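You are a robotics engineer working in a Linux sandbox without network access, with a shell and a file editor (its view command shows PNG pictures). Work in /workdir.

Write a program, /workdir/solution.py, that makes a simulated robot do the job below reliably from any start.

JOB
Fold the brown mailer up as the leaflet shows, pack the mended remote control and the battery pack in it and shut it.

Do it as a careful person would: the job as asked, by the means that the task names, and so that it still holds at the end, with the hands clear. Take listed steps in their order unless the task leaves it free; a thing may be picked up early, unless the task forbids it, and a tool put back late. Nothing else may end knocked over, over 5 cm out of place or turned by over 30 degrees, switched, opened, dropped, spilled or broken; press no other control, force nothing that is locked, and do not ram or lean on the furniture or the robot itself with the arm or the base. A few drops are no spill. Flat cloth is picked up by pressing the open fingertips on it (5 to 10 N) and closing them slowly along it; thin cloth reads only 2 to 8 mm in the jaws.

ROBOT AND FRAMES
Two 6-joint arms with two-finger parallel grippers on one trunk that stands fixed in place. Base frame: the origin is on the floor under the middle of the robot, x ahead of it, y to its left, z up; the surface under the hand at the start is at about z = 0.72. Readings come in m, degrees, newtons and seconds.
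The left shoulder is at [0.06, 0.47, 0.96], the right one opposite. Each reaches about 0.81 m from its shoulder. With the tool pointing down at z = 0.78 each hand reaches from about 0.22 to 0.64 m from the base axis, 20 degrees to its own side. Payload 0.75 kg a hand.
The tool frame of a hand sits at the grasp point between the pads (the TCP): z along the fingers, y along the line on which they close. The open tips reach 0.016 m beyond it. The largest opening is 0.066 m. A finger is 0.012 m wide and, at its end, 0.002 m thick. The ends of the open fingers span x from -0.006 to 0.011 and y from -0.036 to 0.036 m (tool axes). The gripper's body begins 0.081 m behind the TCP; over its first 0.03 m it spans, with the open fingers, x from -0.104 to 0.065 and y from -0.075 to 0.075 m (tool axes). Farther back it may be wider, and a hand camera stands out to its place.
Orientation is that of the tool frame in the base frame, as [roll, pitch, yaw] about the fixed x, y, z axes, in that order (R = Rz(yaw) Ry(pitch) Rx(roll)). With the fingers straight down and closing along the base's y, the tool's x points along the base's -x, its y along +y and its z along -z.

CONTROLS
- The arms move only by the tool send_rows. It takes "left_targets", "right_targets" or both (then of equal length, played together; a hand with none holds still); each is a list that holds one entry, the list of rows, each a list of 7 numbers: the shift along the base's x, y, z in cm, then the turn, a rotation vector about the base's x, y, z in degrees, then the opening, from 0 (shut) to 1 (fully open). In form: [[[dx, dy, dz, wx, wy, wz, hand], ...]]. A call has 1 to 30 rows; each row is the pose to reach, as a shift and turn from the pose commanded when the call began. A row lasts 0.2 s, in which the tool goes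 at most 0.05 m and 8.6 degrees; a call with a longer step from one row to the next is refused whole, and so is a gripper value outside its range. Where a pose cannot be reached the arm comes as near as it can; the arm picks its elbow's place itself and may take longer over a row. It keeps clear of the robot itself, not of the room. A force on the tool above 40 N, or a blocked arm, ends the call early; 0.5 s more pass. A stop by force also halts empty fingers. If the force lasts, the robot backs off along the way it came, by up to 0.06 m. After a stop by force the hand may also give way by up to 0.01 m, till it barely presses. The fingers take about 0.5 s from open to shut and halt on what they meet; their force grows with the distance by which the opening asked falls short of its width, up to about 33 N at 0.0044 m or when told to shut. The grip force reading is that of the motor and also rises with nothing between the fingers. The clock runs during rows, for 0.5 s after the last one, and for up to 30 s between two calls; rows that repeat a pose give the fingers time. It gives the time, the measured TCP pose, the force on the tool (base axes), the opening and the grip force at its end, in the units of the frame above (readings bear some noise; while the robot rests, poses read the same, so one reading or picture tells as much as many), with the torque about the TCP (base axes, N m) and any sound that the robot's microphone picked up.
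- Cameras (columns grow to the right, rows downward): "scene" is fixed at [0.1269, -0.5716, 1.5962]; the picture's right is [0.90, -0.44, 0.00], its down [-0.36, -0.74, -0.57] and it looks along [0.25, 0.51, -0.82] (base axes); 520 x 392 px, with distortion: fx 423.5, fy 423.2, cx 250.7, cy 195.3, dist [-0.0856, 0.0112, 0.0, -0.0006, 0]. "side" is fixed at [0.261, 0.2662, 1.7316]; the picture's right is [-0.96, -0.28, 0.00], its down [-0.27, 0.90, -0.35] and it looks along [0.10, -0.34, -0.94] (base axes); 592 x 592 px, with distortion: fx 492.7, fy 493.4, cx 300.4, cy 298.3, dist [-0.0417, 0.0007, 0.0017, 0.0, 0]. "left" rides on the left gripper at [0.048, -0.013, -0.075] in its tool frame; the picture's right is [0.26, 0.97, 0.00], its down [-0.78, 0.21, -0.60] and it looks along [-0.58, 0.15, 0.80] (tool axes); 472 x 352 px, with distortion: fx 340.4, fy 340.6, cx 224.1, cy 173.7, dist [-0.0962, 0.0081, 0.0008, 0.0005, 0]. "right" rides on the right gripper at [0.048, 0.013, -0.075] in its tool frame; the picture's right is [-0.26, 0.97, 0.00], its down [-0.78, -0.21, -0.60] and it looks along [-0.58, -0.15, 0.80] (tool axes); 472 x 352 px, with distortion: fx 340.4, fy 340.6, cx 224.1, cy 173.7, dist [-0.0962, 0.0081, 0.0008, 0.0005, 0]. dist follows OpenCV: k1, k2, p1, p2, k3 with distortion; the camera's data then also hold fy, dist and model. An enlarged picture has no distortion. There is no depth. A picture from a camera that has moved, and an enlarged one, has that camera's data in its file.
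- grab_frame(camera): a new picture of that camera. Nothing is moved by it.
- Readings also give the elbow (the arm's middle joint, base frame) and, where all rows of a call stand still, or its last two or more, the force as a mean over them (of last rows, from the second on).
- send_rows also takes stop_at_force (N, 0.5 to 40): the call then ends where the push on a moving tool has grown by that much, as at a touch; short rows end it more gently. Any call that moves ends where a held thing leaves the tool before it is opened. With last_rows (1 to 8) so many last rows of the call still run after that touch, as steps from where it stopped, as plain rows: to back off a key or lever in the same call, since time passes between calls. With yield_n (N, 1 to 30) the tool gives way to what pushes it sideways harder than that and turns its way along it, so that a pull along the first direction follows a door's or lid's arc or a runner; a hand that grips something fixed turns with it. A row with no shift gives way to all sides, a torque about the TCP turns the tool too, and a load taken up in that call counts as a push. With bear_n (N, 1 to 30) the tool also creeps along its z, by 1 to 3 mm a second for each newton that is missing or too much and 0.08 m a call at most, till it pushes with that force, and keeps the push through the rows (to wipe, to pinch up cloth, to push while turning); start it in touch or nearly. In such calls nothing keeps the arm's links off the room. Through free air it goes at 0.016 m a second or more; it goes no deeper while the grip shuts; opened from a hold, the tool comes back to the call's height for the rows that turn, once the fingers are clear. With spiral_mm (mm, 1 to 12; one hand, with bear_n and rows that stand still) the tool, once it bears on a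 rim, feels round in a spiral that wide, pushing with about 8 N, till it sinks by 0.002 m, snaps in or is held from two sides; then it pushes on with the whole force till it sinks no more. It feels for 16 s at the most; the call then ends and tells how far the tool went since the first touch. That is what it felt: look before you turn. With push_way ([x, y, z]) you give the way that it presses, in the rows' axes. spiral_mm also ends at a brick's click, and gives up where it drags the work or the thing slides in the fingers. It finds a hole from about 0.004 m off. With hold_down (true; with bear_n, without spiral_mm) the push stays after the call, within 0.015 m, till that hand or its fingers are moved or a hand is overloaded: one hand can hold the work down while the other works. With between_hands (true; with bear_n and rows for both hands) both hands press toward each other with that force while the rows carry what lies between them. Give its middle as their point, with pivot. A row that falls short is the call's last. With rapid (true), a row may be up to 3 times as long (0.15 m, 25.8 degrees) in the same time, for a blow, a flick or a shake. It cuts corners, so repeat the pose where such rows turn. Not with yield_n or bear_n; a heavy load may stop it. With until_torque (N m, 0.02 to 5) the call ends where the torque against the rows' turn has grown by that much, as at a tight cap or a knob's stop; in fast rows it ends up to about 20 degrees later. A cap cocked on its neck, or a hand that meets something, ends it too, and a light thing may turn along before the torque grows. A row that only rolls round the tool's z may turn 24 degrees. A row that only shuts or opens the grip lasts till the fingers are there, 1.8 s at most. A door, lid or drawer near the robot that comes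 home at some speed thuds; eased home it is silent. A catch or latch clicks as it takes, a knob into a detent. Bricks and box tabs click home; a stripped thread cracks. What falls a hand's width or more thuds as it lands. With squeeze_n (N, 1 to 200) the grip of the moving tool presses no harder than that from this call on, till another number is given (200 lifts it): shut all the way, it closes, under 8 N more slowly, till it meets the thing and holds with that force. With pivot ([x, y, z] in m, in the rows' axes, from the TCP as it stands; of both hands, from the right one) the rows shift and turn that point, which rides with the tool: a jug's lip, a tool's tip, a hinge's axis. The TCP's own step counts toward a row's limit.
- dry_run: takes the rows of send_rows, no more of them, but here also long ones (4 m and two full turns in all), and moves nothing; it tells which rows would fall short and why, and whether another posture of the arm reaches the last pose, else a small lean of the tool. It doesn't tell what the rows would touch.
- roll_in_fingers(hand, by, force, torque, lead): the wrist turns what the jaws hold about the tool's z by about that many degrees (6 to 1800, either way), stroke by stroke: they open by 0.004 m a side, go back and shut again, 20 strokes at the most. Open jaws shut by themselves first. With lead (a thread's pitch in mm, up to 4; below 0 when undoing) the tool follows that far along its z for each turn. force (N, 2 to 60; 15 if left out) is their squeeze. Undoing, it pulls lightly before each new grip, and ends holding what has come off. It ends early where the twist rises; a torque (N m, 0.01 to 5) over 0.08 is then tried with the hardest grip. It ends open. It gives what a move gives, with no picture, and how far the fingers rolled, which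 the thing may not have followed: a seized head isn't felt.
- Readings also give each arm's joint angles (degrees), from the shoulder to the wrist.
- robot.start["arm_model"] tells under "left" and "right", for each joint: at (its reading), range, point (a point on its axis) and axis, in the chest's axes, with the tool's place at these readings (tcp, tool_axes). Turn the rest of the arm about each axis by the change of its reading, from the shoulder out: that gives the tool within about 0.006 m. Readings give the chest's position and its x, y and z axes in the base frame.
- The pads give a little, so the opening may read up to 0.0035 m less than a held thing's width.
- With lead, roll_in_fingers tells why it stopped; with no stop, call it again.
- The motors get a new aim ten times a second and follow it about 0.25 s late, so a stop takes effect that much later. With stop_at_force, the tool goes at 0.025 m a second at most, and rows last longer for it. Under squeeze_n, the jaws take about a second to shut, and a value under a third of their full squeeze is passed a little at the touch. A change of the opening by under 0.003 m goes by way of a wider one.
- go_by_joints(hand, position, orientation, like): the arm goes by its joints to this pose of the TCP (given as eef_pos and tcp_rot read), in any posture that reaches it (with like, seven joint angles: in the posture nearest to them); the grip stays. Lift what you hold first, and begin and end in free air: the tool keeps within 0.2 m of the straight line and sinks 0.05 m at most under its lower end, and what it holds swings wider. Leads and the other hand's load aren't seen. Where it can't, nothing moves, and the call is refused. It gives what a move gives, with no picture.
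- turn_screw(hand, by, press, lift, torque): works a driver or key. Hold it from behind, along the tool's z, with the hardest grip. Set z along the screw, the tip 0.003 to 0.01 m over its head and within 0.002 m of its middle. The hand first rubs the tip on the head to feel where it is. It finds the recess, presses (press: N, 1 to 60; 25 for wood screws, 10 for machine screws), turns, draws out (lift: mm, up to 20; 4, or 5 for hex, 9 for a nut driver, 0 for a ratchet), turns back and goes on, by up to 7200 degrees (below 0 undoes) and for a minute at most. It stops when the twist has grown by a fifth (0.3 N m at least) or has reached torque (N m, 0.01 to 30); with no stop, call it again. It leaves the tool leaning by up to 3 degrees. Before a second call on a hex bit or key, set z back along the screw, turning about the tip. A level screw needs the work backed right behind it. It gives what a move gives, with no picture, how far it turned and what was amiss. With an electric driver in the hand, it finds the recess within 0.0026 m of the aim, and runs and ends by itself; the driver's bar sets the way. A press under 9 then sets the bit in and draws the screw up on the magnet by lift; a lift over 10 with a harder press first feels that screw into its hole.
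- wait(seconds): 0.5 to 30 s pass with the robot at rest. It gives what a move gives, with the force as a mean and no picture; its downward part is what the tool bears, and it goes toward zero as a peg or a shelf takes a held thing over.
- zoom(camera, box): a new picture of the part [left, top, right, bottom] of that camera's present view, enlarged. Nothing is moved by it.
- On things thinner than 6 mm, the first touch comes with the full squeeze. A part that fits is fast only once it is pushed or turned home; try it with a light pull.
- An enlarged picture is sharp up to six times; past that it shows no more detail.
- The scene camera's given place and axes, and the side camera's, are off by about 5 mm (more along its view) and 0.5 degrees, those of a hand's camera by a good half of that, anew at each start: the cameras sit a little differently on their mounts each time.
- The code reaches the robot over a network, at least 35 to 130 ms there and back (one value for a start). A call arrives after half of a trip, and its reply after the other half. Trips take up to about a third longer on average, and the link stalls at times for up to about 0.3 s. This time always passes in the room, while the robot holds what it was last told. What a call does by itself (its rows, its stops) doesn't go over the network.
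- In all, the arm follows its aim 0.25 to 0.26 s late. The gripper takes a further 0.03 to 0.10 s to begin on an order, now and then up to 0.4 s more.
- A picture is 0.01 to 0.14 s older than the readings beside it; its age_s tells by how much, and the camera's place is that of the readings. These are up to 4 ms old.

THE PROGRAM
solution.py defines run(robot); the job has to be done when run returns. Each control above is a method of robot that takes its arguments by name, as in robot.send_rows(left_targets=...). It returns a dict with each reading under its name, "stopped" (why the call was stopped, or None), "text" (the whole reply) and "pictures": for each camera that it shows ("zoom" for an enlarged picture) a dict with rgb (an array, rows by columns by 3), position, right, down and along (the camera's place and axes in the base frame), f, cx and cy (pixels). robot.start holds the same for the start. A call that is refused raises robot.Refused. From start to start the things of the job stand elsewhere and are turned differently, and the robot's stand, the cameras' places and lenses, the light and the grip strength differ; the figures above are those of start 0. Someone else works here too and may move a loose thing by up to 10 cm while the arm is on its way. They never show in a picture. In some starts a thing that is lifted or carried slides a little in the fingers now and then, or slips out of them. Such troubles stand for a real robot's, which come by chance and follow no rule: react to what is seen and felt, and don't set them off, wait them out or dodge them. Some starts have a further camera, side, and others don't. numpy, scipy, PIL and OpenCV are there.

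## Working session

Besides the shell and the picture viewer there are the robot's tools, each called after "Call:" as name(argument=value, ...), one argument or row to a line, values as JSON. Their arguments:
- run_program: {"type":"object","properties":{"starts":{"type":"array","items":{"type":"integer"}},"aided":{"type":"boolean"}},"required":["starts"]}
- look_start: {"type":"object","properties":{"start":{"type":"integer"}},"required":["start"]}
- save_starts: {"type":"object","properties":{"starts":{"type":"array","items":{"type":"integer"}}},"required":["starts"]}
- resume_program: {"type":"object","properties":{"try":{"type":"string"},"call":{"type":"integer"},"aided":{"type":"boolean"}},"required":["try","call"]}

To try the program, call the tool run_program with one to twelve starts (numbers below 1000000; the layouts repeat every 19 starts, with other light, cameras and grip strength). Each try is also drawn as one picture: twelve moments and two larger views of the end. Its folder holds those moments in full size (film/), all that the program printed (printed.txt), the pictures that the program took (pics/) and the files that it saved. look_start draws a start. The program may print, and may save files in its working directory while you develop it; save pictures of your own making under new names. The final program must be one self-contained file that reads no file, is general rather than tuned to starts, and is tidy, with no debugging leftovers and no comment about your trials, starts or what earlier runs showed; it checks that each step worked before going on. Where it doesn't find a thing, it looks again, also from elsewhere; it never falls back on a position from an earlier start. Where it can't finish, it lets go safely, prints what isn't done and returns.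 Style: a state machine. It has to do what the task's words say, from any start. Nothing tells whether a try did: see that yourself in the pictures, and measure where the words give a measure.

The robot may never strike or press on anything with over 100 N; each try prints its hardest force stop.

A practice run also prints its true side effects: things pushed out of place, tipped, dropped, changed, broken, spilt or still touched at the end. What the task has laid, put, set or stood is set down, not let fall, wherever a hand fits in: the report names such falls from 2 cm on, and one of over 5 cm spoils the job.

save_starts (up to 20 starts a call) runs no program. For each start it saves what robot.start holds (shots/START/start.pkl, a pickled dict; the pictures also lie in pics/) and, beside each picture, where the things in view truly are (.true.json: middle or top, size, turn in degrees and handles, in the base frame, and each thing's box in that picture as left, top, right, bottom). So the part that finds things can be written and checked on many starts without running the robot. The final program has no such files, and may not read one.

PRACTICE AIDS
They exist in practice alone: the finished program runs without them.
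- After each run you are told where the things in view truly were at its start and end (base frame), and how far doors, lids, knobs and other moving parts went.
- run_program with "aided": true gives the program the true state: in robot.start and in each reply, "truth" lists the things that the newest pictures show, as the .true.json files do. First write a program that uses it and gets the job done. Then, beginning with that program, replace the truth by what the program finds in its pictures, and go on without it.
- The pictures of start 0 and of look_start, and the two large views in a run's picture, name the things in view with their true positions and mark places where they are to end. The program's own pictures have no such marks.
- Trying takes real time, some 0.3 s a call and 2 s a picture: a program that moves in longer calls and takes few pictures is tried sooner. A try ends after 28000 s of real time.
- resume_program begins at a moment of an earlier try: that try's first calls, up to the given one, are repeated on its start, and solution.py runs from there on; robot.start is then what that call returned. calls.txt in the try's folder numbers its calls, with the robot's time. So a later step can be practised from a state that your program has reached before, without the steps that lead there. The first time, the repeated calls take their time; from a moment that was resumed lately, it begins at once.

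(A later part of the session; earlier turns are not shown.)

```bash
cd /workdir; cat src/a_base.py src/b_model.py src/c_move.py
```

```text
import numpy as np
import cv2
from scipy.spatial.transform import Rotation

TABLE = 0.72
HANDS = ("left", "right")
X, Y, Z = np.eye(3)


class Trouble(Exception):
    """A step did not work out."""


# ---------------------------------------------------------------- geometry

def unit(v):
    v = np.asarray(v, float)
    return v / np.linalg.norm(v)


def spin(vector):
    """Rotation matrix of a rotation vector in radians."""
    return cv2.Rodrigues(np.asarray(vector, float))[0]


def turn(axis, degrees):
    return spin(np.asarray(axis, float) * np.radians(degrees))


def log_turn(R):
    return Rotation.from_matrix(R).as_rotvec()


def tool_axes(along, closing):
    """Tool frame with the fingers along one direction, closing along another."""
    z = unit(along)
    y = unit(closing - z * np.dot(closing, z))
    return np.column_stack([np.cross(y, z), y, z])


def rot_z(a):
    c, s = np.cos(a), np.sin(a)
    return np.array([[c, -s, 0], [s, c, 0], [0, 0, 1.0]])


def rot_y(a):
    c, s = np.cos(a), np.sin(a)
    return np.array([[c, 0, s], [0, 1.0, 0], [-s, 0, c]])


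def wrap(a):
    return (a + np.pi) % (2 * np.pi) - np.pi


DOWN = tool_axes(-Z, Y)


# ---------------------------------------------------------------- the arms

UPPER_ARM = np.array([0.05955, 0.0, 0.3])
FOREARM, HAND_LENGTH = 0.3, 0.1997
TIP = np.array([0.0025, 0.0, 0.016])        # middle of the fingertips, from the TCP
FULL_OPENING = 0.066
JOINT_LOW = np.radians([-175, -104, 2, -175, -105, -175])
JOINT_HIGH = np.radians([175, 70, 178, 175, 126, 175])
STIFFNESS = np.array([80.0, 280.0, 160.0, 25.0, 60.0, 10.0])        # N m per radian
SAG = np.radians([0, 0.125, 0.115, 0.85, 0.5, 0])                    # per N m of weight
SLACK = np.radians([0.28, 0.17, 0.42, 0.17, 0.15, 0.35])             # friction band
SLACK_PER_LOAD = np.radians([0, 0.062, 0, 0, 0, 0])


class Arm:
    """One arm: its kinematics, their calibration and its friction."""

    def __init__(self, name, reply):
        self.name = name
        self.side = 1 if name == "left" else -1
        self.signs = np.array([-1, 1, 1, -1, 1, -1]) if name == "left" else np.ones(6)
        self.shoulder = np.array([0.06, 0.47 * self.side, 0.96])
        self.offsets, self.stand, self.mount = np.zeros((3, 6))
        self.leaning = np.zeros(6)      # which way each joint last moved
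        self.trim = np.zeros(6)         # correction learnt from the readings
        self.push = np.zeros(3)
        self.grip = 1.0
        self.lost = True                # the commanded pose is known only roughly
        self.read(reply)
        self.goal = self.q.copy()
        self.aim = self.chain(self.q)[:2]

    def read(self, reply):
        name = self.name
        rough = np.radians(reply[name + "_joint angles"])[[0, 1, 3, 4, 5, 6]] * self.signs
        self.tcp = np.array(reply[name + "_eef_pos"], float)
        self.axes = Rotation.from_euler("xyz", reply[name + "_tcp_rot"], degrees=True).as_matrix()
        fine = self.solve(self.tcp, self.axes, rough)
        self.q = fine if fine is not None and np.abs(fine - rough).max() < 0.02 else rough
        self.opening = reply[name + "_opening"]
        self.force = np.array(reply[name + "_wrist_force"], float)

    def chain(self, q):
        """TCP, tool axes, and a point and the axis of each joint."""
        waist = rot_z(q[0])
        upper = waist @ rot_y(q[1])
        fore = upper @ rot_y(q[2])
        rolled = fore @ rot_z(q[3])
        R = rolled @ rot_y(q[4]) @ rot_z(q[5])
        elbow = self.shoulder + upper @ UPPER_ARM
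        wrist = elbow + fore[:, 2] * FOREARM
        points = np.array([self.shoulder, self.shoulder, elbow, wrist, wrist, wrist])
        axes = np.array([Z, waist[:, 1], waist[:, 1], fore[:, 2], rolled[:, 1], R[:, 2]])
        return wrist + R[:, 2] * HAND_LENGTH, R, points, axes

    def solve(self, tcp, R, near=None):
        """Joint angles for a TCP pose, or None where it is out of reach."""
        w = tcp - R[:, 2] * HAND_LENGTH - self.shoulder
        upper, kink = np.linalg.norm(UPPER_ARM), np.arctan2(UPPER_ARM[0], UPPER_ARM[2])
        c = (w @ w - upper ** 2 - FOREARM ** 2) / (2 * upper * FOREARM)
        if abs(c) > 1:
            return None
        bend = np.arccos(c)
        lift = np.arctan2(np.hypot(w[0], w[1]), w[2]) - np.arctan2(FOREARM * np.sin(bend), upper + FOREARM * c)
        waist = np.arctan2(w[1], w[0])
        M = (rot_z(waist) @ rot_y(lift + bend)).T @ R
        q = np.array([waist, lift - kink, bend + kink, np.arctan2(M[1, 2], M[0, 2]),
                      np.arccos(np.clip(M[2, 2], -1, 1)), np.arctan2(M[2, 1], -M[2, 0])])
        if near is not None:
            other = np.r_[q[:3], wrap(q[3] + np.pi), -q[4], wrap(q[5] + np.pi)]
            if np.abs(other - near).sum() < np.abs(q - near).sum():
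                return other
        return q

    def pose(self, q=None):
        """True place of the fingertips and true tool axes."""
        tcp, R = self.chain((self.q if q is None else q) + self.offsets)[:2]
        tilt = spin(self.stand[3:])
        return self.shoulder + self.stand[:3] + tilt @ (tcp + R @ TIP - self.shoulder), tilt @ R

    def joints_for(self, tip, R):
        """Readings at which the fingertips truly have this pose, or None."""
        tilt = spin(self.stand[3:]).T
        q = self.solve(self.shoulder + tilt @ (tip - R @ TIP - self.shoulder - self.stand[:3]), tilt @ R)
        return None if q is None else q - self.offsets

    def room(self, tip, R):
        """Degrees left to the nearest joint limit or to the stretched wrist."""
        q = self.joints_for(tip, R)
        if q is None:
            return -90.0
        return np.degrees(min((q - JOINT_LOW).min(), (JOINT_HIGH - q).min(), q[4] - 0.1, q[2] - 0.35))

    def weight(self, q):
        """Torque of the arm's own weight on each joint."""
        _, R, points, axes = self.chain(q)
        elbow, wrist = points[2], points[3]
        torque = np.zeros(6)
        for mass, centre, n in ((0.97, 0.3 * self.shoulder + 0.7 * elbow, 2), (0.85, 0.6 * elbow + 0.4 * wrist, 3),
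                                (0.45, 0.25 * elbow + 0.75 * wrist, 4), (0.72, wrist + R @ [-0.01, 0, 0.1], 6)):
            arm = centre - points[:n]
            torque[:n] += 9.81 * mass * (arm[:, 0] * axes[:n, 1] - arm[:, 1] * axes[:n, 0])
        return torque

    def jacobian(self, q):
        tcp, R, points, axes = self.chain(q)
        return np.cross(axes, tcp + R @ TIP - points).T

    def command(self, q, push):
        """TCP pose to ask for, so that the arm comes to rest at q and pushes with this force."""
        load, effort = self.weight(q), self.jacobian(q).T @ push
        self.leaning = np.clip(self.leaning + (q - self.goal) / np.radians(0.15), -1, 1)
        self.goal, self.push = q, push
        self.slack = SLACK + SLACK_PER_LOAD * np.abs(load - effort)
        return self.chain(q - SAG * load + self.slack * self.leaning + self.trim + effort / STIFFNESS)[:2]

    def miss(self):
        """Where the fingertips are, from where they were to go."""
        return self.pose()[0] - self.pose(self.goal)[0]

    def correct(self):
        """Trim the command by what the joints fell short."""
        short = self.goal - self.q
        wrong = np.abs(short) > np.radians([0.07, 0.07, 0.08, 0.25, 0.2, 0.5])
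        back = wrong & (short * self.leaning < 0)
        self.leaning = np.where(back, np.sign(short), self.leaning)
        self.trim += np.where(wrong, short, 0) - 0.6 * back * self.slack * np.sign(short)
        self.trim = np.clip(self.trim, -0.025, 0.025)


class Way:
    """Rows for one hand, built piece by piece from where it was last sent."""

    def __init__(self, arm):
        self.arm = arm
        self.q, self.grip, self.push = arm.goal, arm.grip, arm.push
        self.tip, self.R = arm.pose(arm.goal)
        self.rows = []

    def add(self, q):
        if q is None or (q < JOINT_LOW).any() or (q > JOINT_HIGH).any() or np.abs(q - self.q).max() > 1.0:
            raise Trouble("the %s arm cannot reach there" % self.arm.name)
        (first, before), (last, after) = self.arm.chain(self.q)[:2], self.arm.chain(q)[:2]
        n = int(max(np.linalg.norm(last - first) / 0.09, np.linalg.norm(log_turn(after @ before.T)) / 0.33)) + 1
        self.rows += [(self.q + (q - self.q) * (k + 1) / n, self.grip, self.push) for k in range(n)]
        self.q = q

    def to(self, tip=None, R=None, grip=None, push=None, step=0.025, degrees=6.0):
        """Go straight to a pose of the fingertips."""
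        tip = self.tip if tip is None else np.asarray(tip, float)
        R = self.R if R is None else R
        start, end = self.push, self.push if push is None else np.asarray(push, float)
        self.grip = self.grip if grip is None else grip
        about = log_turn(R @ self.R.T)
        n = int(max(np.linalg.norm(tip - self.tip) / step, np.degrees(np.linalg.norm(about)) / degrees) + 0.999) or 1
        for s in np.arange(1, n + 1) / n:
            self.push = start + (end - start) * s
            self.add(self.arm.joints_for(self.tip + (tip - self.tip) * s, spin(about * s) @ self.R))
        self.tip, self.R = tip, R
        return self

    def by(self, shift, **more):
        return self.to(self.tip + shift, **more)

    def stay(self, rows=1):
        for _ in range(rows):
            self.add(self.q)
        return self

    def swing(self, tip, R, grip=None):
        """Go to a pose through free air, the fingertips straight, the wrist by its joints."""
        tip = np.asarray(tip, float)
        first, last = self.q, self.arm.joints_for(tip, R)
        if last is None:
            raise Trouble("the %s arm cannot reach there" % self.arm.name)
        self.grip = self.grip if grip is None else grip
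        n = int(max(np.linalg.norm(tip - self.tip) / 0.06, np.abs(last - first).max() / 0.24) + 2)
        for s in np.arange(1, n + 1) / n:
            s = 0.5 * s + 0.25 * (1 - np.cos(np.pi * s))
            q = first + (last - first) * s
            for _ in range(3):
                error = self.tip + (tip - self.tip) * s - self.arm.pose(q)[0]
                q[:3] += np.linalg.lstsq(self.arm.jacobian(q)[:, :3], error, rcond=1e-2)[0]
            self.add(q)
        self.tip, self.R = tip, R
        return self


class Body:
    """Both arms, and the calls that move them."""

    def __init__(self, robot):
        self.robot = robot
        self.arms = {name: Arm(name, robot.start) for name in HANDS}
        self.left, self.right = self.arms["left"], self.arms["right"]
        self.reply = robot.start
        self.clicks = 0

    def take(self, reply):
        self.reply = reply
        for arm in self.arms.values():
            arm.read(reply)
        self.clicks += reply["text"].lower().count("click")

    def place(self, arm, tip, R):
        """Go by the joints; after it the commanded pose is known exactly."""
        q = arm.joints_for(np.asarray(tip, float), R)
        tcp, R = arm.chain(q)[:2]
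        like = np.insert(np.degrees(q * arm.signs), 2, 0.0)
        self.take(self.robot.go_by_joints(hand=arm.name, position=tcp.tolist(), like=like.tolist(),
                                          orientation=Rotation.from_matrix(R).as_euler("xyz", degrees=True).tolist()))
        arm.aim, arm.goal, arm.push, arm.lost = (tcp, R), arm.q.copy(), np.zeros(3), False

    def play(self, *ways, **options):
        """Send the rows of one or two hands; tell whether they ran to their end."""
        count = max(len(way.rows) for way in ways)
        for way in ways:
            way.stay(count - len(way.rows))
        for first in range(0, count, 30):
            targets, aims, long_rows = {}, {}, False
            for way in ways:
                arm, rows = way.arm, []
                before = arm.aim
                for q, grip, push in way.rows[first:first + 30]:
                    tcp, R = arm.command(q, push)
                    rows.append([*((tcp - arm.aim[0]) * 100), *np.degrees(log_turn(R @ arm.aim[1].T)), grip])
                    long_rows |= np.linalg.norm(tcp - before[0]) > 0.049
                    long_rows |= np.linalg.norm(log_turn(R @ before[1].T)) > 0.148
                    before, arm.grip = (tcp, R), grip
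                targets[arm.name + "_targets"] = [np.array(rows).tolist()]
                aims[arm] = before
            if long_rows:
                targets["rapid"] = True
            self.take(self.robot.send_rows(**targets, **options))
            for arm, aim in aims.items():
                arm.aim = aim
            fell_short = "out of reach" in self.reply["text"]
            if self.reply["stopped"] or fell_short:
                print("stopped:", self.reply["stopped"] or "out of reach")
                for arm in aims:
                    arm.aim, arm.goal, arm.push = (arm.tcp, arm.axes), arm.q.copy(), np.zeros(3)
                    arm.leaning, arm.trim = np.zeros((2, 6))
                    arm.lost = True
                return False
        return True

    def settle(self, *arms, within=0.001, tries=3):
        """Bring hands that stand in free air closely to where they were sent."""
        for _ in range(tries):
            off = [arm for arm in arms if np.linalg.norm(arm.miss()) > within]
            if not off:
                return
            for arm in off:
                arm.correct()
            self.play(*[Way(arm).stay() for arm in off])

    def go(self, *ways, within=0.0015):
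        """Play rows that end in free air, and settle there."""
        for way in ways:
            way.arm.trim *= 0.5
        if not self.play(*ways):
            raise Trouble("a hand met something on its way")
        self.settle(*[way.arm for way in ways], within=within)


# ---------------------------------------------------------------- the mailer
# Millimetres in the mailer's frame: x to its right, y toward the lid, z up from the table.

CARD = 3.0
WALL_Y, EAR_X, SIDE_X, TOP_X, INNER_X, RIM_X = 59.0, 95.0, 98.2, 159.4, 166.1, 224.5
LID_Y, WING_X, FLAP_Y = 120.0, 87.0, 234.0


def mirrored(half):
    return half + [(-x, y) for x, y in half[::-1]]


def mailer_panels():
    """Each panel's parent, a point of its crease, its outward direction and its outline when flat."""
    panels = {
        "base": (None, None, None, mirrored([(SIDE_X, -WALL_Y), (SIDE_X, WALL_Y)])),
        "front": ("base", (0, -WALL_Y), -Y, mirrored(
            [(0.1, -109.5), (5.5, -111), (9.2, -114.5), (10.6, -120), (EAR_X, -120), (EAR_X, -WALL_Y)])),
        "back": ("base", (0, WALL_Y), Y, mirrored([(EAR_X, WALL_Y), (EAR_X, LID_Y)])),
        "lid": ("back", (0, LID_Y), Y, mirrored([(87.5, LID_Y), (87.5, FLAP_Y)])),
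        "flap": ("lid", (0, FLAP_Y), Y, mirrored(
            [(82.3, FLAP_Y), (82.3, 267), (80.5, 275), (76, 282), (69, 287), (61, 288.7)]))}
    ear = [(EAR_X, 61.8), (146, 61.8), (149.3, 65.5), (149.3, 102.3), (125, 115.7), (EAR_X, 118.3)]
    wing = [(87.5, 122.5), (95.5, 124), (104, 128), (113, 135), (121.5, 144.5), (130, 156.5), (138.8, 171),
            (138.8, 209.5), (87.5, 227.5)]
    inner = [(INNER_X, -56.3), (RIM_X, -53.3), (RIM_X, -42.5), (227.5, -40), (227.5, -22), (RIM_X, -19.5)]
    inner += [(x, -y) for x, y in inner[::-1]]
    outer = [(SIDE_X, -60.5), (TOP_X, -60.5), (TOP_X, 60.5), (SIDE_X, 60.5)]
    top = [(TOP_X, -56.5), (INNER_X, -56.5), (INNER_X, 56.5), (TOP_X, 56.5)]
    for s in (1, -1):
        for name, parent, x, outline in (
                ("front ear", "front", EAR_X, [(x, -y) for x, y in ear[::-1]]), ("back ear", "back", EAR_X, ear),
                ("wing", "lid", WING_X, wing), ("outer", "base", SIDE_X, outer),
                ("top", ("outer", s), TOP_X, top), ("inner", ("top", s), INNER_X, inner)):
            panels[name, s] = (parent, (s * x, 0), s * X, [(s * u, v) for u, v in outline[::s]])
    return panels


PANELS = mailer_panels()


def panel_frames(angles):
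    """For each panel, the turn and shift that take it from the flat blank to where it is."""
    frames = {"base": (np.eye(3), np.zeros(3))}
    for name, (parent, point, outward, _) in PANELS.items():
        if parent:
            R, t = frames[parent]
            bend, hinge = turn(np.cross(outward, Z), angles.get(name, 0.0)), np.array([*point, CARD / 2])
            frames[name] = (R @ bend, t + R @ (hinge - bend @ hinge))
    return frames


class Mailer:
    """Where the mailer lies and how far each of its creases is folded."""

    def __init__(self, x, y, yaw):
        self.put(x, y, yaw)
        self.angles = {}

    def put(self, x, y, yaw):
        self.origin, self.yaw, self.axes = np.array([x, y, TABLE]), yaw, turn(Z, yaw)

    def at(self, point):
        return self.origin + np.asarray(point, float) @ self.axes.T / 1000

    def within(self, point):
        return (np.asarray(point, float) - self.origin) @ self.axes * 1000


def stance(bearing, elevation, roll):
    """Axes of the right hand in the mailer's frame.

    The wrist lies at that bearing (0 to the right, 90 toward the lid) and elevation from the fingertips.
    With roll 0 the large camera is on top, with roll 90 toward the lid.
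    """
    return turn(Z, bearing) @ turn(Y, -elevation) @ turn(X, -roll) @ tool_axes(-X, -Y)


class Stroke(Way):
    """A way given in the mailer's frame for the right hand; the left hand takes its mirror image."""

    def __init__(self, arm, mailer):
        super().__init__(arm)
        self.mailer = mailer
        self.frame = mailer.axes @ np.diag([-arm.side, 1.0, 1.0])
        self.flip = np.diag([1.0, -arm.side, 1.0])

    def local(self, tip):
        return (tip - self.mailer.origin) @ self.frame * 1000

    def world(self, point, axes):
        tip = self.tip if point is None else self.mailer.origin + self.frame @ point / 1000
        return tip, self.R if axes is None else self.frame @ axes @ self.flip

    def move(self, point=None, axes=None, push=None, step=25.0, **more):
        push = None if push is None else self.frame @ push
        return self.to(*self.world(point, axes), push=push, step=step / 1000, **more)

    def shift(self, by, **more):
        return self.move(self.local(self.tip) + by, **more)

    def fly(self, point, axes, grip=None):
        return self.swing(*self.world(point, axes), grip)
```

```bash
cd /workdir; cat dev/mk.py dev/x3.py dev/cal0.py dev/prim.py dev/e20.py
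```

```text
import sys,glob,base64,pickle,re
# mk.py exp.py [run mark]
src=''.join(open(f).read() for f in sorted(glob.glob('/workdir/src/[a-y]_*.py')))
st=''
if len(sys.argv)>2:
    D=glob.glob('/workdir/runs/%03d_*'%int(sys.argv[2]))[0]; raw=open(D+'/mark_%s.pkl'%sys.argv[3],'rb').read(); st=base64.b64encode(raw).decode()
    t=pickle.loads(raw)['clock']; print(D.split('/')[-1],'clock',t,[l.strip()[:50] for l in open(D+'/calls.txt') if ' wait' in l and any(abs(float(x)-t)<0.7 for x in re.findall(r'\d+\.\d+',l)[:2])])
open('/workdir/solution.py','w').write(src+'\nSTATE=%r\n'%st+open('/workdir/dev/x3.py').read()+open('/workdir/dev/cal0.py').read()+open('/workdir/dev/prim.py').read()+open(sys.argv[1]).read())

import pickle, time, base64
from PIL import Image
np.set_printoptions(precision=1,suppress=True,linewidth=170)
TN={'front':'front wall','back':'back wall','lid':'lid','flap':'tuck flap'}
for s_,n_ in ((1,'right'),(-1,'left')):
    for a_,b_ in (('front ear','front ear'),('back ear','back ear'),('wing','lid wing'),('outer','outer wall'),('top','wall top'),('inner','inner wall')): TN[a_,s_]=n_+' '+b_
def short(n): return n if isinstance(n,str) else ('R' if n[1]>0 else 'L')+''.join(w[0] for w in n[0].split())
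class Dev:
    def __init__(s,body):
        s.b=body; s.r=body.robot; s.T={}; s.fresh=set(); s.upd(s.r.start); s.k=0; s.cams={}; s.calls=0
        for k,p in s.r.start.get('pictures',{}).items(): s.cams[k]={a:v for a,v in p.items() if a!='rgb'}; s.cams[k]['shape']=p['rgb'].shape[:2]
        take=body.take
        def take2(reply):
            take(reply); s.upd(reply)
            for line in reply['text'].split('\n'):
                if any(w in line.lower() for w in ('click','thud','sound','crack','heard','short','reach')): print('   TEXT',line[:260])
        body.take=take2
    def upd(s,r):
        if r.get('truth'): s.fresh=set()
        for t in r.get('truth',[]) or []: n=t['name'].replace('brown mailer ',''); s.T[n]=t; s.fresh.add(n)
    def save(s,name,p):
        s.k+=1; name='v%02d_%s'%(s.k,name)
        Image.fromarray(p['rgb']).save(name+'.png')
        pickle.dump({'cam':{k:v for k,v in p.items() if k!='rgb'},'T':s.T,'fresh':s.fresh,'read':{k:v for k,v in s.b.reply.items() if k not in('pictures',)}},open(name+'.pkl','wb'))
    def grab(s,cam,name=''):
        r=s.r.grab_frame(camera=cam); s.upd(r); p=r['pictures'][cam]; s.save(name,p); return p
    def zoom(s,cam,P,half,name=''):
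        c=s.cams[cam]
        d=np.array(P)-c['position']; z=d@c['along']
        x,y=d@c['right']/z,d@c['down']/z; k=1+c['dist'][0]*(x*x+y*y)
        u=c['cx']+c['f']*x*k; v=c['cy']+c['f']*y*k; w=half*c['f']/z
        H,W=c['shape']; hh=w*H/W
        r=s.r.zoom(camera=cam,box=[int(max(0,u-w)),int(max(0,v-hh)),int(min(W,u+w)),int(min(H,v+hh))]); s.upd(r); p=r['pictures']['zoom']
        s.save(name,p); return p
    def ang(s): return {k:s.T[n]['now'] for k,n in TN.items() if n in s.T}
    def angles(s):
        m=s.T['brown mailer']
        return ' '.join(short(k)+('=' if TN[k] in s.fresh else '~')+'%.0f'%v for k,v in s.ang().items() if abs(v)>0.5)+' | %.1f %.1f %.1f z%.0f t%s'%(*np.array(s.pose())*[1000,1000,1],m['centre'][2]*1000-721,m['tilt'])
    def pose(s):
        F=panel_frames(s.ang()); A=[[0,0]]; B=[s.T['brown mailer']['centre'][:2]]
        for k,n in TN.items():
            if n not in s.fresh: continue
            par,pt,out,poly=PANELS[k]; q=par; ok=True
            while q!='base': ok&=TN[q] in s.fresh; q=PANELS[q][0]
            if not ok: continue
            p=np.array([*pt,1.5])
            if not isinstance(k,str) and k[0] not in('outer','top','inner'): continue
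            R,t=F[k]; A.append((R@p+t)[:2]/1000); B.append(s.T[n]['pivot'][:2])
            P=np.array(poly); c=np.r_[(P.min(0)+P.max(0))/2,1.5]
            if k in('front','back','lid') or k[0] in('outer','top'): A.append((R@c+t)[:2]/1000); B.append(s.T[n]['centre'][:2])
        A=np.array(A);B=np.array(B); a=A-A.mean(0); b=B-B.mean(0); y0=np.radians(s.T['brown mailer']['yaw'])
        yaw=np.arctan2((a[:,0]*b[:,1]-a[:,1]*b[:,0]).sum()+0.001*np.sin(y0),(a*b).sum()+0.001*np.cos(y0))
        o=B.mean(0)-rot_z(yaw)[:2,:2]@A.mean(0); return o[0],o[1],np.degrees(yaw)
    def st(s,arm,m,tag=''):
        F=m.axes@np.diag([-arm.side,1,1]); print(tag,arm.name[0],'tip',(arm.pose()[0]-m.origin)@F*1000,'miss',arm.miss()@F*1000,'F',arm.force@F,'op %.1f'%(arm.opening*1000),'|',s.angles())
    def mark(s,name,extra=None):
        s.b.take(s.r.wait(seconds=0.5))
        pickle.dump(dict(arms={h:a.__dict__ for h,a in s.b.arms.items()},T=s.T,cams=s.cams,extra=extra,clock=s.b.reply['clock']),open('mark_%s.pkl'%name,'wb')); print('MARK',name,s.b.reply['clock'])
def setup(robot):
    b=Body(robot); d=Dev(b); d.extra=None
    if STATE:
        S=pickle.loads(base64.b64decode(STATE))
        for h,a in b.arms.items(): a.lost=False; a.__dict__.update(S['arms'][h])
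        d.T=dict(S['T'],**d.T); d.cams=S['cams']; d.extra=S['extra']
    return b,d
def tipzoom(d,arm,name=''):
    r=d.r.zoom(camera=arm.name,box=[60,120,400,300]); d.upd(r); d.save(name,r['pictures']['zoom'])
CAL0={'right': [[-0.00499, 0.00428, 0.00296, 0.00844, -0.01452, -0.00649], [-0.0027, 5e-05, 0.00134, 0.00377, -0.00235, -0.00055], [0.00165, 0.00043, 0.00041, -0.00617, -0.00014, -0.0004]], 'left': [[-0.02201, 0.0028, -0.00053, 0.07062, -0.01118, -0.09817], [-0.00062, -0.00262, 0.00064, 0.0058, -0.00218, -0.00245], [0.00237, 0.00062, -0.00347, -0.00318, 0.0014, -0.00251]]}
def cal0(b):
    for h,a in b.arms.items(): a.offsets,a.stand,a.mount=map(np.array,CAL0[h])
V=lambda *a: np.array(a,float)
def drag(b,d,m,goal,press=7,mu=0.4,P=V(128,20,4.5),ax=stance(10,60,0)):
    m.put(*d.pose()); arms=(b.left,b.right)
    b.go(*[Stroke(a,m).fly(P+40*Z,ax,0).move(P+8*Z) for a in arms])
    b.play(*[Stroke(a,m).move(P,step=4).move(push=-press*Z) for a in arms])
    ws=[Stroke(a,m) for a in arms]; p0=np.array([*m.origin[:2],m.yaw]); n=int(max(np.linalg.norm(p0[:2]-goal[:2])/0.01,abs(p0[2]-goal[2])/3))+1
    for k in range(1,n+1):
        m.put(*(p0+(np.array(goal)-p0)*k/n))
        for w in ws: p,R=Stroke(w.arm,m).world(P,ax); w.to(p,R,push=press*(mu*unit(p-w.tip)-Z))
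    b.play(*ws)
    for a in arms: d.st(a,m,'dragged')
    b.play(*[Stroke(a,m).move(push=0*Z).shift(5*Z).shift(V(40,0,60)) for a in arms]); print(d.angles()); m.put(*d.pose())
def park(b,m,arm): return Stroke(arm,m).fly(V(280,0,160),stance(0,70,0))
def pinch(b,d,m,arm,E,n,ax,top=45,press=12,sq=7,tilt=-1.8,span=63.0,look=False):
    m.put(*d.pose()); about=np.cross(-n,Z); low=5*abs(ax[2,0]); A=E+n*(span+1)+(3+low)*Z
    def pose(a,half): T=turn(about,a); return A-T@n*(half+1),T@ax
    p,R=pose(tilt,33)
    b.go(Stroke(arm,m).fly(p+40*Z,R,1).move(p+8*Z),within=0.0006)
    b.play(Stroke(arm,m).move(p,step=4).move(push=-press*Z)); d.st(arm,m,'press')
    w=Stroke(arm,m); print('   tilt err',np.degrees(w.frame.T@log_turn(arm.pose()[1]@w.R.T))*-arm.side)
    b.play(Stroke(arm,m).move(grip=54/66).stay(2),squeeze_n=sq); d.st(arm,m,'squeeze')
    if look: d.grab(arm.name); d.zoom("scene",m.at(E*[-arm.side,1,1]),0.07)
    half=arm.opening*500
    b.play(Stroke(arm,m).move(*pose(6,half),degrees=2.5)); d.st(arm,m,6)
    w=Stroke(arm,m)
    for a in np.arange(10,top+1,5): w.move(*pose(a,half))
    b.play(w); d.st(arm,m,top)
    b.play(Stroke(arm,m).move(grip=1),squeeze_n=200); d.st(arm,m,'open')
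    b.play(Stroke(arm,m).move(push=0*Z).shift(8*Z-4*n).shift(50*Z-15*n)); d.st(arm,m,'off')
def pinchN(b,d,m,arms,E,n,ax,top=45,press=12,sq=8,tilt=-2.2,span=63.0,rate=5,log=0):
    m.put(*d.pose()); about=np.cross(-n,Z); low=5*abs(ax[2,0]); A=E+n*(span+1)+(3+low)*Z
    def pose(a,half): T=turn(about,a); return A-T@n*(half+1),T@ax
    p,R=pose(tilt,33)
    b.go(*[Stroke(a,m).fly(p+40*Z,R,1).move(p+8*Z) for a in arms],within=0.0006)
    b.play(*[Stroke(a,m).move(p,step=4).move(push=-press*Z) for a in arms])
    b.play(*[Stroke(a,m).move(grip=50/66) for a in arms],squeeze_n=sq)
    for a in arms: d.st(a,m,'squeeze')
    ws=[Stroke(a,m) for a in arms]
    for w in ws:
        for a in np.arange(3,top+1,rate): w.move(*pose(a,w.arm.opening*500),degrees=20)
    steps(b,d,ws,log or 30)
    ok=all(a.opening>0.053 for a in arms)
    b.play(*[Stroke(a,m).move(grip=1) for a in arms],squeeze_n=200)
    b.play(*[Stroke(a,m).move(push=0*Z).shift(8*Z-4*n).shift(50*Z-15*n) for a in arms]); print('off',ok,d.angles()); return ok
def steps(b,d,ws,k,m=None,pic=None):
    rows=[w.rows for w in ws]
    for i in range(0,len(rows[0]),k):
        for w,r in zip(ws,rows): w.rows=r[i:i+k]; w.q=w.rows[-1][0]
        ok=b.play(*ws)
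        if pic: pic()
        if m: d.st(ws[0].arm,m,'  %d'%i)
        else: print('      ',[round(w.arm.opening*1000,1) for w in ws],d.angles())
        if not ok: return False
    return True
def onwall(a,x,r,sy=1,off=6):
    a=np.radians(a); return np.array([x,sy*(59+r*np.cos(a)+off*np.sin(a)),1.5+r*np.sin(a)-off*np.cos(a)])
def hold(b,d,m,arm,P,ax,press=12):
    P=P+1.5*Z; b.go(Stroke(arm,m).fly(P+70*Z,ax,0).move(P+8*Z),within=0.003)
    b.play(Stroke(arm,m).move(P,step=4).move(push=-press*Z))
def unhold(b,m,arm): b.play(Stroke(arm,m).move(push=0*Z).shift(6*Z).shift(V(30,0,70)))
def lift_back(b,d,m,P,F,press=18,sq=8,tilt=-1.8,span=63,log=30):
    m.put(*d.pose())
    T=turn(Z,-4); E=V(107,117.2,0); n=T@-Y; ax=T@stance(0,95,0)
    about=np.cross(-n,Z); low=5*abs(ax[2,0]); A=E+n*(span+1)+(3+low)*Z
    def pose(a,half): T=turn(about,a); return A-T@n*(half+1),T@ax
    p,Q=pose(tilt,33); W0=V(144,192,8); bear=-10
    b.go(Stroke(P,m).fly(p+40*Z,Q,1).move(p+8*Z),Stroke(F,m).fly(W0+V(15,0,60),stance(bear,36,0),0).move(W0),within=0.0007)
    b.play(Stroke(P,m).move(p,step=4).move(push=-press*Z))
    b.play(Stroke(P,m).move(*pose(tilt,31.5),grip=50/66),squeeze_n=sq); d.st(P,m,'squeeze')
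    u,v=Stroke(P,m),Stroke(F,m)
    for a in (0.5,4,8,12): u.move(*pose(a,31.5)); v.stay()
    u.move(*pose(14,31.5)); v.move(V(130,192,10),degrees=20)
    u.move(*pose(16,31.5)); v.move(V(122,191,20),stance(bear,30,0),degrees=20)
    steps(b,d,[u,v],log)
    u,v=Stroke(P,m),Stroke(F,m)
    u.move(*pose(20,33),grip=1); v.stay(len(u.rows))
    for a,t,x,el in ((25,15,112,24),(30,21,102,18),(35,27,94,14),(40,33,88,12),(44,39,84,12),(46,44,82,12)):
        u.move(*pose(a,33),degrees=20); v.move(onwall(t,x,130),stance(bear,el,0),degrees=20)
    b.play(u,v,squeeze_n=200); d.st(F,m,'top'); d.st(P,m,'top'); d.grab('side')
    b.play(Stroke(F,m).move(onwall(28,110,130),stance(bear,18,0)).move(onwall(14,135,130),stance(bear,26,0)).move(V(165,190,30)).move(V(180,190,80))); d.st(F,m,'out')
    b.play(Stroke(P,m).move(push=0*Z).shift(8*Z+4*n).shift(50*Z+25*n)); print(d.angles())
def pinch3(b,d,m,P,E,n,ax,top=45,press=18,sq=9,tilt=-2.9,span=62.5,log=30):
    m.put(*d.pose())
    about=np.cross(-n,Z); low=5*abs(ax[2,0]); A=E+n*(span+1)+(3+low)*Z
    def pose(a,half): T=turn(about,a); return A-T@n*(half+1),T@ax
    p,Q=pose(tilt,33); out=[]
    def rec(t):
        w=Stroke(P,m); te=np.degrees(w.frame.T@log_turn(P.pose()[1]@w.R.T))*-P.side
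        print('   %s op%.1f z%.1f te%.1f'%(t,P.opening*1000,w.local(P.pose()[0])[2],te@about),d.angles())
    b.go(Stroke(P,m).fly(p+40*Z,Q,1).move(p+7*Z),within=0.0007)
    b.play(Stroke(P,m).move(p,step=4).move(push=-press*Z)); rec('P')
    b.play(Stroke(P,m).move(*pose(tilt,31.5),grip=60/66).stay(),squeeze_n=sq); rec('S')
    u=Stroke(P,m)
    for a in np.arange(tilt+0.8,2,1): u.move(*pose(a,31),grip=52/66)
    for a in np.arange(5,top+1,5): u.move(*pose(a,31))
    steps(b,d,[u],log); ok=P.opening>0.054
    T=turn(about,top)
    b.play(Stroke(P,m).move(*pose(top,33),grip=1,push=-4*Z).stay().move(push=0*Z).shift(8*Z-3*n).shift(50*Z-10*n),squeeze_n=200); rec('off')
    if P.lost: b.place(P,*P.pose())
    return ok
def hold(b,d,m,arm,P,ax,press=15,grip=0,other=None):
    P=P+(3+5*abs(ax[2,0]))*Z; b.go(Stroke(arm,m).fly(P+80*Z,ax,grip).move(P+8*Z),*([other] if other else []),within=0.003)
    b.play(Stroke(arm,m).move(P,step=4).move(push=-press*Z))
def unhold(b,m,arm): b.play(Stroke(arm,m).move(push=0*Z).shift(6*Z).shift(V(20,0,80)))
def nrm(a,sy=1): a=np.radians(a); return V(0,-sy*np.sin(a),np.cos(a))
def moment(a,rest,k=0.006): return k*max(0,min(a-rest,0.43*a+8))
def run(robot):
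    b,d=setup(robot); cal0(b); L,R=b.left,b.right; m=Mailer(*d.pose())
    hold(b,d,m,L,V(-30,-20,0),stance(5,50,-90),press=18); d.st(L,m,'held'); m.put(*d.pose())
    W0=V(146,180,7)
    b.go(Stroke(R,m).fly(W0+V(15,0,70),stance(0,35,0),0).move(W0))
    w=Stroke(R,m).move(V(128,180,8)); b.play(w); d.st(R,m,'in'); w=Stroke(R,m)
    for t,x,r,be,el,off in ((15,128,121,0,29,13),(22,127,121,0,21,9),(30,125,121,2,15,3),(40,123,121,5,12,-2),(50,121,121,8,12,-7),(60,119,121,11,12,-11),(70,117,121,14,12,-15),(80,116,121,16,13,-19),(90,115,121,18,14,-22),(100,114,121,20,15,-26)):
        w.move(onwall(t,x,r,off=off),stance(be,el,0),push=moment(t,12)/r*1000*nrm(t))
    steps(b,d,[w],4,m); d.grab('side')
    w=Stroke(R,m)
    for t,x,off,be in ((80,116,-15,16),(60,120,-5,11),(42,128,0,6),(36,160,0,3)): w.move(onwall(t,x,121,off=off),stance(be,13,0),push=0*Z)
    b.play(w); d.st(R,m,'back')
    unhold(b,m,L); print(d.angles()); d.mark('d')
    m.put(*d.pose()); hold(b,d,m,L,V(157,-18,0),stance(0,60,0),press=24,grip=1); d.st(L,m,'held'); m.put(*d.pose())
    r0=d.ang()['back']; t=r0
    b.go(Stroke(R,m).move(onwall(t,140,80,off=24)+V(0,35,0),stance(25,17,0)).move(onwall(t,68,75,off=20),stance(30,19,0)))
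    w=Stroke(R,m)
    for t in np.linspace(r0+8,128,9): w.move(onwall(t,68,75,off=6),stance(30,17+(t-r0)*0.15,0),push=moment(t,r0)/75*1000*nrm(max(t,80)))
    steps(b,d,[w],4,m); d.grab('side')
    w=Stroke(R,m)
    for t in (110,90,70,55): w.move(onwall(t,68,75,off=6),stance(30,17+(t-r0)*0.15,0),push=0*Z)
    b.play(w); d.st(R,m,'back'); m.put(*d.pose()); r0=d.ang()['back']; d.mark('e')
    b.go(Stroke(R,m).move(onwall(r0,60,60,off=24),stance(36,18,0)).move(onwall(r0,10,53,off=16),stance(40,18,0)))
    w=Stroke(R,m)
    for t in np.linspace(r0+8,162,10): w.move(onwall(t,10,53,off=6),stance(40,18+(t-r0)*0.3,0),push=moment(t,r0)/53*1000*nrm(max(t,80)))
    steps(b,d,[w],4,m); d.grab('side')
    w=Stroke(R,m)
    for t in (145,125,105,85,70): w.move(onwall(t,10,53,off=6),stance(40,18+(t-r0)*0.3,0),push=moment(t,83)/53*1000*nrm(t))
    b.play(w.move(V(150,130,70),stance(20,20,0))); unhold(b,m,L); print(d.angles()); b.play(park(b,m,L),park(b,m,R)); d.grab('side'); print(d.angles()); d.mark('f')
```

View /workdir/runs/002_start2/leaf.png

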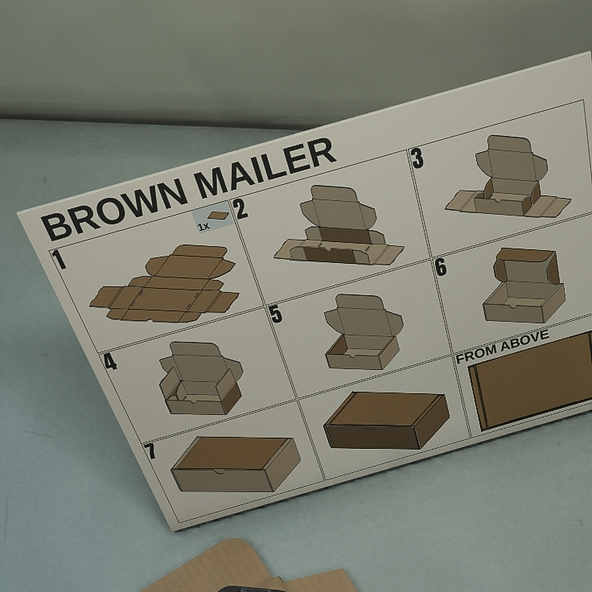

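View /workdir/start0/pics/000_side.png

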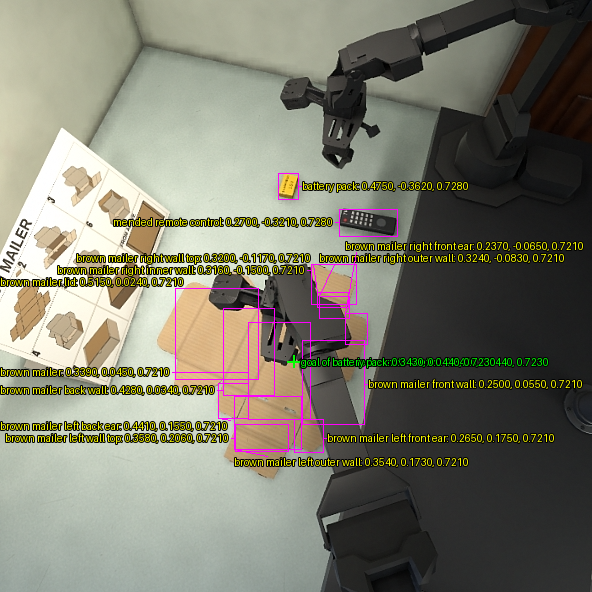

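```bash
cd /workdir; cat dev/geo.py dev/g3.py; ls runs; cat shots/0/pics/*side*.true.json 2>/dev/null | head -c 3000; ls shots/0 shots/0/*
```

```text
exec(open('/workdir/src/a_base.py').read()); exec(open('/workdir/src/b_model.py').read())
import pickle
np.set_printoptions(precision=1,suppress=True,linewidth=170)
_S=pickle.load(open('/workdir/shots/0/start.pkl','rb'))
ARM={1:Arm('right',_S),-1:Arm('left',_S)}
def boxpts(x,y,h,st=9):
    xs,ys,hs=[np.linspace(a,b,max(2,int(abs(b-a)/st)+2)) for a,b in (x,y,h)]
    G=np.stack(np.meshgrid(xs,ys,hs,indexing='ij'),-1); m=np.ones(G.shape[:3],bool); m[1:-1,1:-1,1:-1]=False
    return G[m]
_HP={}
def handpts(w,s=1):
    # tool frame, origin tip midpoint, mm ; returns pts, labels
    k=(round(w),s)
    if k in _HP: return _HP[k]
    P=[];L=[]
    for f in (1,-1):
        for h in [0,3,6,10,14,18,23,28,34,40,46,52,59,66,74,82,90]:
            hw=5+0.354*min(h,66); a=w/2+0.096*min(h,66); b=w/2+2+0.466*min(h,80)
            for x in np.linspace(-hw,hw,int(hw/4)+2):
                for y in (a,b): P.append([x,f*y,-h]); L.append('tip' if h<=10 else 'fing')
            for y in np.linspace(a,b,int((b-a)/6)+2)[1:-1]:
                for x in (-hw,hw): P.append([x,f*y,-h]); L.append('tip' if h<=10 else 'fing')
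    for nm,x,y,h in (('rail',(-27,23),(-72,72),(97,122)),('body',(-32,28),(-32,32),(122,235)),('cam',(25,63),(13*s-20,13*s+20),(88,112)),('d405',(-106,-27),(-23,23),(95,140))):
        B=boxpts(x,y,h); B[:,2]*=-1; P+=B.tolist(); L+=[nm]*len(B)
    _HP[k]=np.array(P),np.array(L); return _HP[k]
def polyd(p,poly):
    a=np.array(poly,float); b=np.roll(a,-1,0); e=b-a; d=p[:,None]-a[None]
    t=np.clip((d*e).sum(2)/((e*e).sum(1)+1e-9),0,1); dist=np.linalg.norm(d-t[...,None]*e,axis=2).min(1)
    cr=((a[None,:,1]>p[:,None,1])!=(b[None,:,1]>p[:,None,1]))&(p[:,None,0]<a[None,:,0]+(p[:,None,1]-a[None,:,1])*e[None,:,0]/(e[None,:,1]+1e-12))
    return np.where(cr.sum(1)%2==1,-dist,dist)
def W(pose,p): return np.array([pose[0],pose[1],TABLE])+(np.asarray(p)@turn(Z,pose[2]).T)/1000
POSE=(0.345,0,-90)
def cloud(s,tip,R,w,pose=None):
    pose=pose or POSE; P,L=handpts(w,s); P=P@R.T+tip
    B=turn(Z,pose[2]); arm=ARM[s]; q=arm.joints_for(W(pose,tip),B@R); room=arm.room(W(pose,tip),B@R)
    if q is not None:
        pts=arm.chain(q)[2]; e,wr=[(B.T@(v-W(pose,[0,0,0])))*1000 for v in (pts[2],pts[3])]
        ax=unit(wr-e); n1=unit(np.cross(ax,Z)); n2=np.cross(ax,n1)
        F=np.array([e+(wr-e)*t+28*(np.cos(a)*n1+np.sin(a)*n2) for t in np.linspace(0.3,1,12) for a in np.arange(6)*1.047])
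        P=np.vstack([P,F]); L=np.r_[L,['fore']*len(F)]
    return P,L,room,q
def clear(s,tip,R,w,ang,pose=None,lim=12,skip=('tip',),other=None):
    pose=pose or POSE; P,L,room,q=cloud(s,np.array(tip,float),R,w,pose); out={}
    keep=~np.isin(L,skip); P=P[keep]; L=L[keep]
    def put(n,d):
        i=d.argmin()
        if d[i]<lim: out[n]=(round(float(d[i])),str(L[i]))
    put('table',np.where(L=='fing',P[:,2]+8,P[:,2]))
    Wp=W(pose,P); put('slab',np.maximum(Wp[:,0]-0.18,Wp[:,2]-0.84)*1000)
    for n,(Rp,t) in panel_frames(ang).items():
        if abs(Rp[2,2]-1)<1e-6: continue
        p=(P-t)@Rp; m=np.abs(p[:,2]-1.5)<lim+2
        if m.any():
            d=np.full(len(P),99.); sd=polyd(p[m,:2],PANELS[n][3]); dz=p[m,2]-1.5
            d[m]=np.hypot(np.maximum(sd,0),dz)-1.5
            near=(np.abs(dz)<5)&(sd<0)
            if (dz[near]>0).any() and (dz[near]<0).any(): d[np.where(m)[0][near]]=sd[near]
            put(n if isinstance(n,str) else n[0]+'%+d'%n[1],d)
    if other is not None:
        from scipy.spatial import cKDTree
        put('hand',cKDTree(other).query(P)[0]-8)
    return room,out,(None if q is None else np.degrees(q).round())
def hand(s,az,el,roll=0):
    # az from own side toward the lid; roll 0: D405 on top; +90: D405 toward the lid
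    R=turn(Z,az)@turn(Y,-el)@turn(X,-roll)@tool_axes(-X,-Y)
    if s<0: M=np.diag([-1.,1,1]); R=M@R@np.diag([1.,-1,1])
    return R
if False:
    print(hand(1,0,0,0),hand(1,0,90,90),hand(-1,0,30,90))
def cost_of(room,out,soft={},want=8):
    c=max(0,14-room)**2*0.5
    for n,(d,l) in out.items():
        w=soft.get(n,1.0); c+=w*min(max(0,want-d),40)**2*0.2
    return c
def dp(s,frames,azs,els,rolls,soft={},pose=None,wturn=0.01,show=True):
    # frames: list of (tipfun(R)->tip, w, ang, other)
    G=[(a,e,r) for a in azs for e in els for r in rolls]; Rs=np.array([hand(s,*g) for g in G])
    tr=np.einsum('aij,bij->ab',Rs,Rs); D=np.degrees(np.arccos(np.clip((tr-1)/2,-1,1)))**2*wturn
    acc=None; back=[]; info=[]
    for tip,w,ang,*o in frames:
        res=[clear(s,tip(R) if callable(tip) else tip,R,w,ang,pose,other=o[0] if o else None) for R in Rs]; info.append(res)
        c=np.array([cost_of(r[0],r[1],soft) for r in res])
        if acc is None: acc=c
        else: M=acc[:,None]+D; back.append(M.argmin(0)); acc=M.min(0)+c
    k=[int(acc.argmin())]
    for b in back[::-1]: k.append(int(b[k[-1]]))
    k=k[::-1]
    for i,j in enumerate(k): print(G[j],'room %.0f'%info[i][j][0],info[i][j][1],info[i][j][2])
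    print('cost',acc.min()); return [G[j] for j in k]
exec(open('/workdir/dev/geo.py').read())
def onwall(a,x,r,sy=1,off=6):
    a=np.radians(a); return np.array([x,sy*(59+r*np.cos(a)+off*np.sin(a)),1.5+r*np.sin(a)-off*np.cos(a)])
fr=[(onwall(a,x,r),0,{'back':a,('wing',1):e,('inner',1):18,('inner',-1):18}) for a,x,r,e in ((12,132,138,0),(20,118,135,10),(30,95,130,20),(45,80,120,20),(60,76,108,10),(80,76,90,10),(100,76,70,10),(120,76,55,10),(140,76,52,10),(163,76,52,10))]
for f in fr: print(f[0])
dp(1,fr,range(-15,46,15),(10,20,30,40,50,60),(-30,0,30,60),soft={'wing+1':0.1,'back':0.2,'lid':0.2},pose=(0.33,0,-90))
002_start2
003_start10
004_start0
005_start0
006_start0
007_start0
008_start0
009_start0
010_start0
011_start0
012_start0
013_start0
014_start0
015_start0
016_start0
017_start0
018_start0
019_start0
020_start0
021_start0
022_start0
023_start0
024_start0
025_start0
026_start0
027_start0
028_start0
029_start0
030_start0
031_start0
032_start0
{"time_s": 0.0, "things": [{"name": "brown mailer", "centre": [0.339, 0.045, 0.721], "size": [0.196, 0.118, 0.003], "yaw": -97.0, "tilt": 0, "foot_top_z": [0.72, 0.723], "box": [248, 322, 310, 419]}, {"name": "mended remote control", "centre": [0.27, -0.321, 0.728], "size": [0.042, 0.128, 0.016], "yaw": -86.0, "tilt": 0, "foot_top_z": [0.72, 0.736], "box": [339, 209, 397, 236]}, {"name": "brown mailer inside", "top": [0.343, 0.044, 0.723], "size": [0.152, 0.091], "yaw": -97.0}, {"name": "battery pack", "centre": [0.475, -0.362, 0.728], "size": [0.056, 0.034, 0.016], "yaw": -88.0, "tilt": 0, "foot_top_z": [0.72, 0.736], "box": [278, 173, 298, 199]}, {"name": "brown mailer back wall", "centre": [0.428, 0.034, 0.721], "moves": "turns", "axis": [-0.12, -0.99, 0.0], "pivot": [0.397, 0.038, 0.721], "now": -0.0, "shut_open": [90.0, 0.0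], "box": [223, 308, 274, 395]}, {"name": "brown mailer front wall", "centre": [0.25, 0.055, 0.721], "moves": "turns", "axis": [0.12, 0.99, 0.0], "pivot": [0.28, 0.052, 0.721], "now": 0.0, "shut_open": [90.0, 0.0], "box": [302, 340, 364, 424]}, {"name": "brown mailer left outer wall", "centre": [0.354, 0.173, 0.721], "moves": "turns", "axis": [0.99, -0.12, 0.0], "pivot": [0.35, 0.142, 0.721], "now": -0.0, "shut_open": [90.0, 0.0], "box": [234, 396, 301, 449]}, {"name": "brown mailer right outer wall", "centre": [0.324, -0.083, 0.721], "moves": "turns", "axis": [-0.99, 0.12, 0.0], "pivot": [0.327, -0.053, 0.721], "now": -0.0, "shut_open": [90.0, 0.0], "box": [319, 296, 349, 318]}, {"name": "brown mailer left back ear", "centre": [0.441, 0.155, 0.721], "handles": [[0.439, 0.176, 0.721]], "moves": "turns", "axis": [0.99, -0.12, 0.0], "pivot": [0.44, 0.128, 0.721], "now": 0.0, "shut_open": [90.0, 0.0], "box": [218, 383, 248, 418]}, {"name": "brown mailer right back ear", "centre": [0.412, -0.086, 0.721], "handles": [[0.406, -0.106, 0.721]], "moves": "turns", "axis": [-0.99, 0.12, 0.0], "pivot": [0.417, -0.06, 0.721], "now": 0.0, "shut_open": [90.0, 0.0]}, {"name": "brown mailer left front ear", "centre": [0.265, 0.175, 0.721], "handles": [[0.272, 0.195, 0.721]], "moves": "turns", "axis": [0.99, -0.12, 0.0], "pivot": [0.26, 0.149, 0.721], "now": -0.0, "shut_open": [90.0, 0.0], "box": [294, 419, 323, 452]}, {"name": "brown mailer left wall top", "centre": [0.358, 0.206, 0.721], "moves": "turns", "axis": [0.99, -0.12, 0.0], "pivot": [0.357, 0.203, 0.721], "now": 0.0, "shut_open": [90.0, 0.0], "box": [235, 424, 288, 451]}, {"name": "brown mailer right front ear", "centre": [0.237, -0.065, 0.721], "handles": [[0.239, -0.086, 0.721]], "moves": "turns", "axis": [-0.99, 0.12, 0.0],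 "pivot": [0.238, -0.039, 0.721], "now": -0.0, "shut_open": [90.0, 0.0], "box": [345, 313, 367, 344]}, {"name": "brown mailer lid", "centre": [0.515, 0.024, 0.721], "moves": "turns", "axis": [-0.12, -0.99, 0.0], "pivot": [0.458, 0.031, 0.721], "now": -0.0, "shut_open": [90.0, 0.0], "box": [175, 288, 258, 379]}, {"name": "brown mailer right wall top", "centreshots/0/start.pkl

shots/0:
pics
start.pkl

shots/0/pics:
000_left.json
000_left.png
000_left.true.json
000_right.json
000_right.png
000_right.true.json
000_scene.json
000_scene.png
000_scene.true.json
000_side.json
000_side.png
000_side.true.json
```

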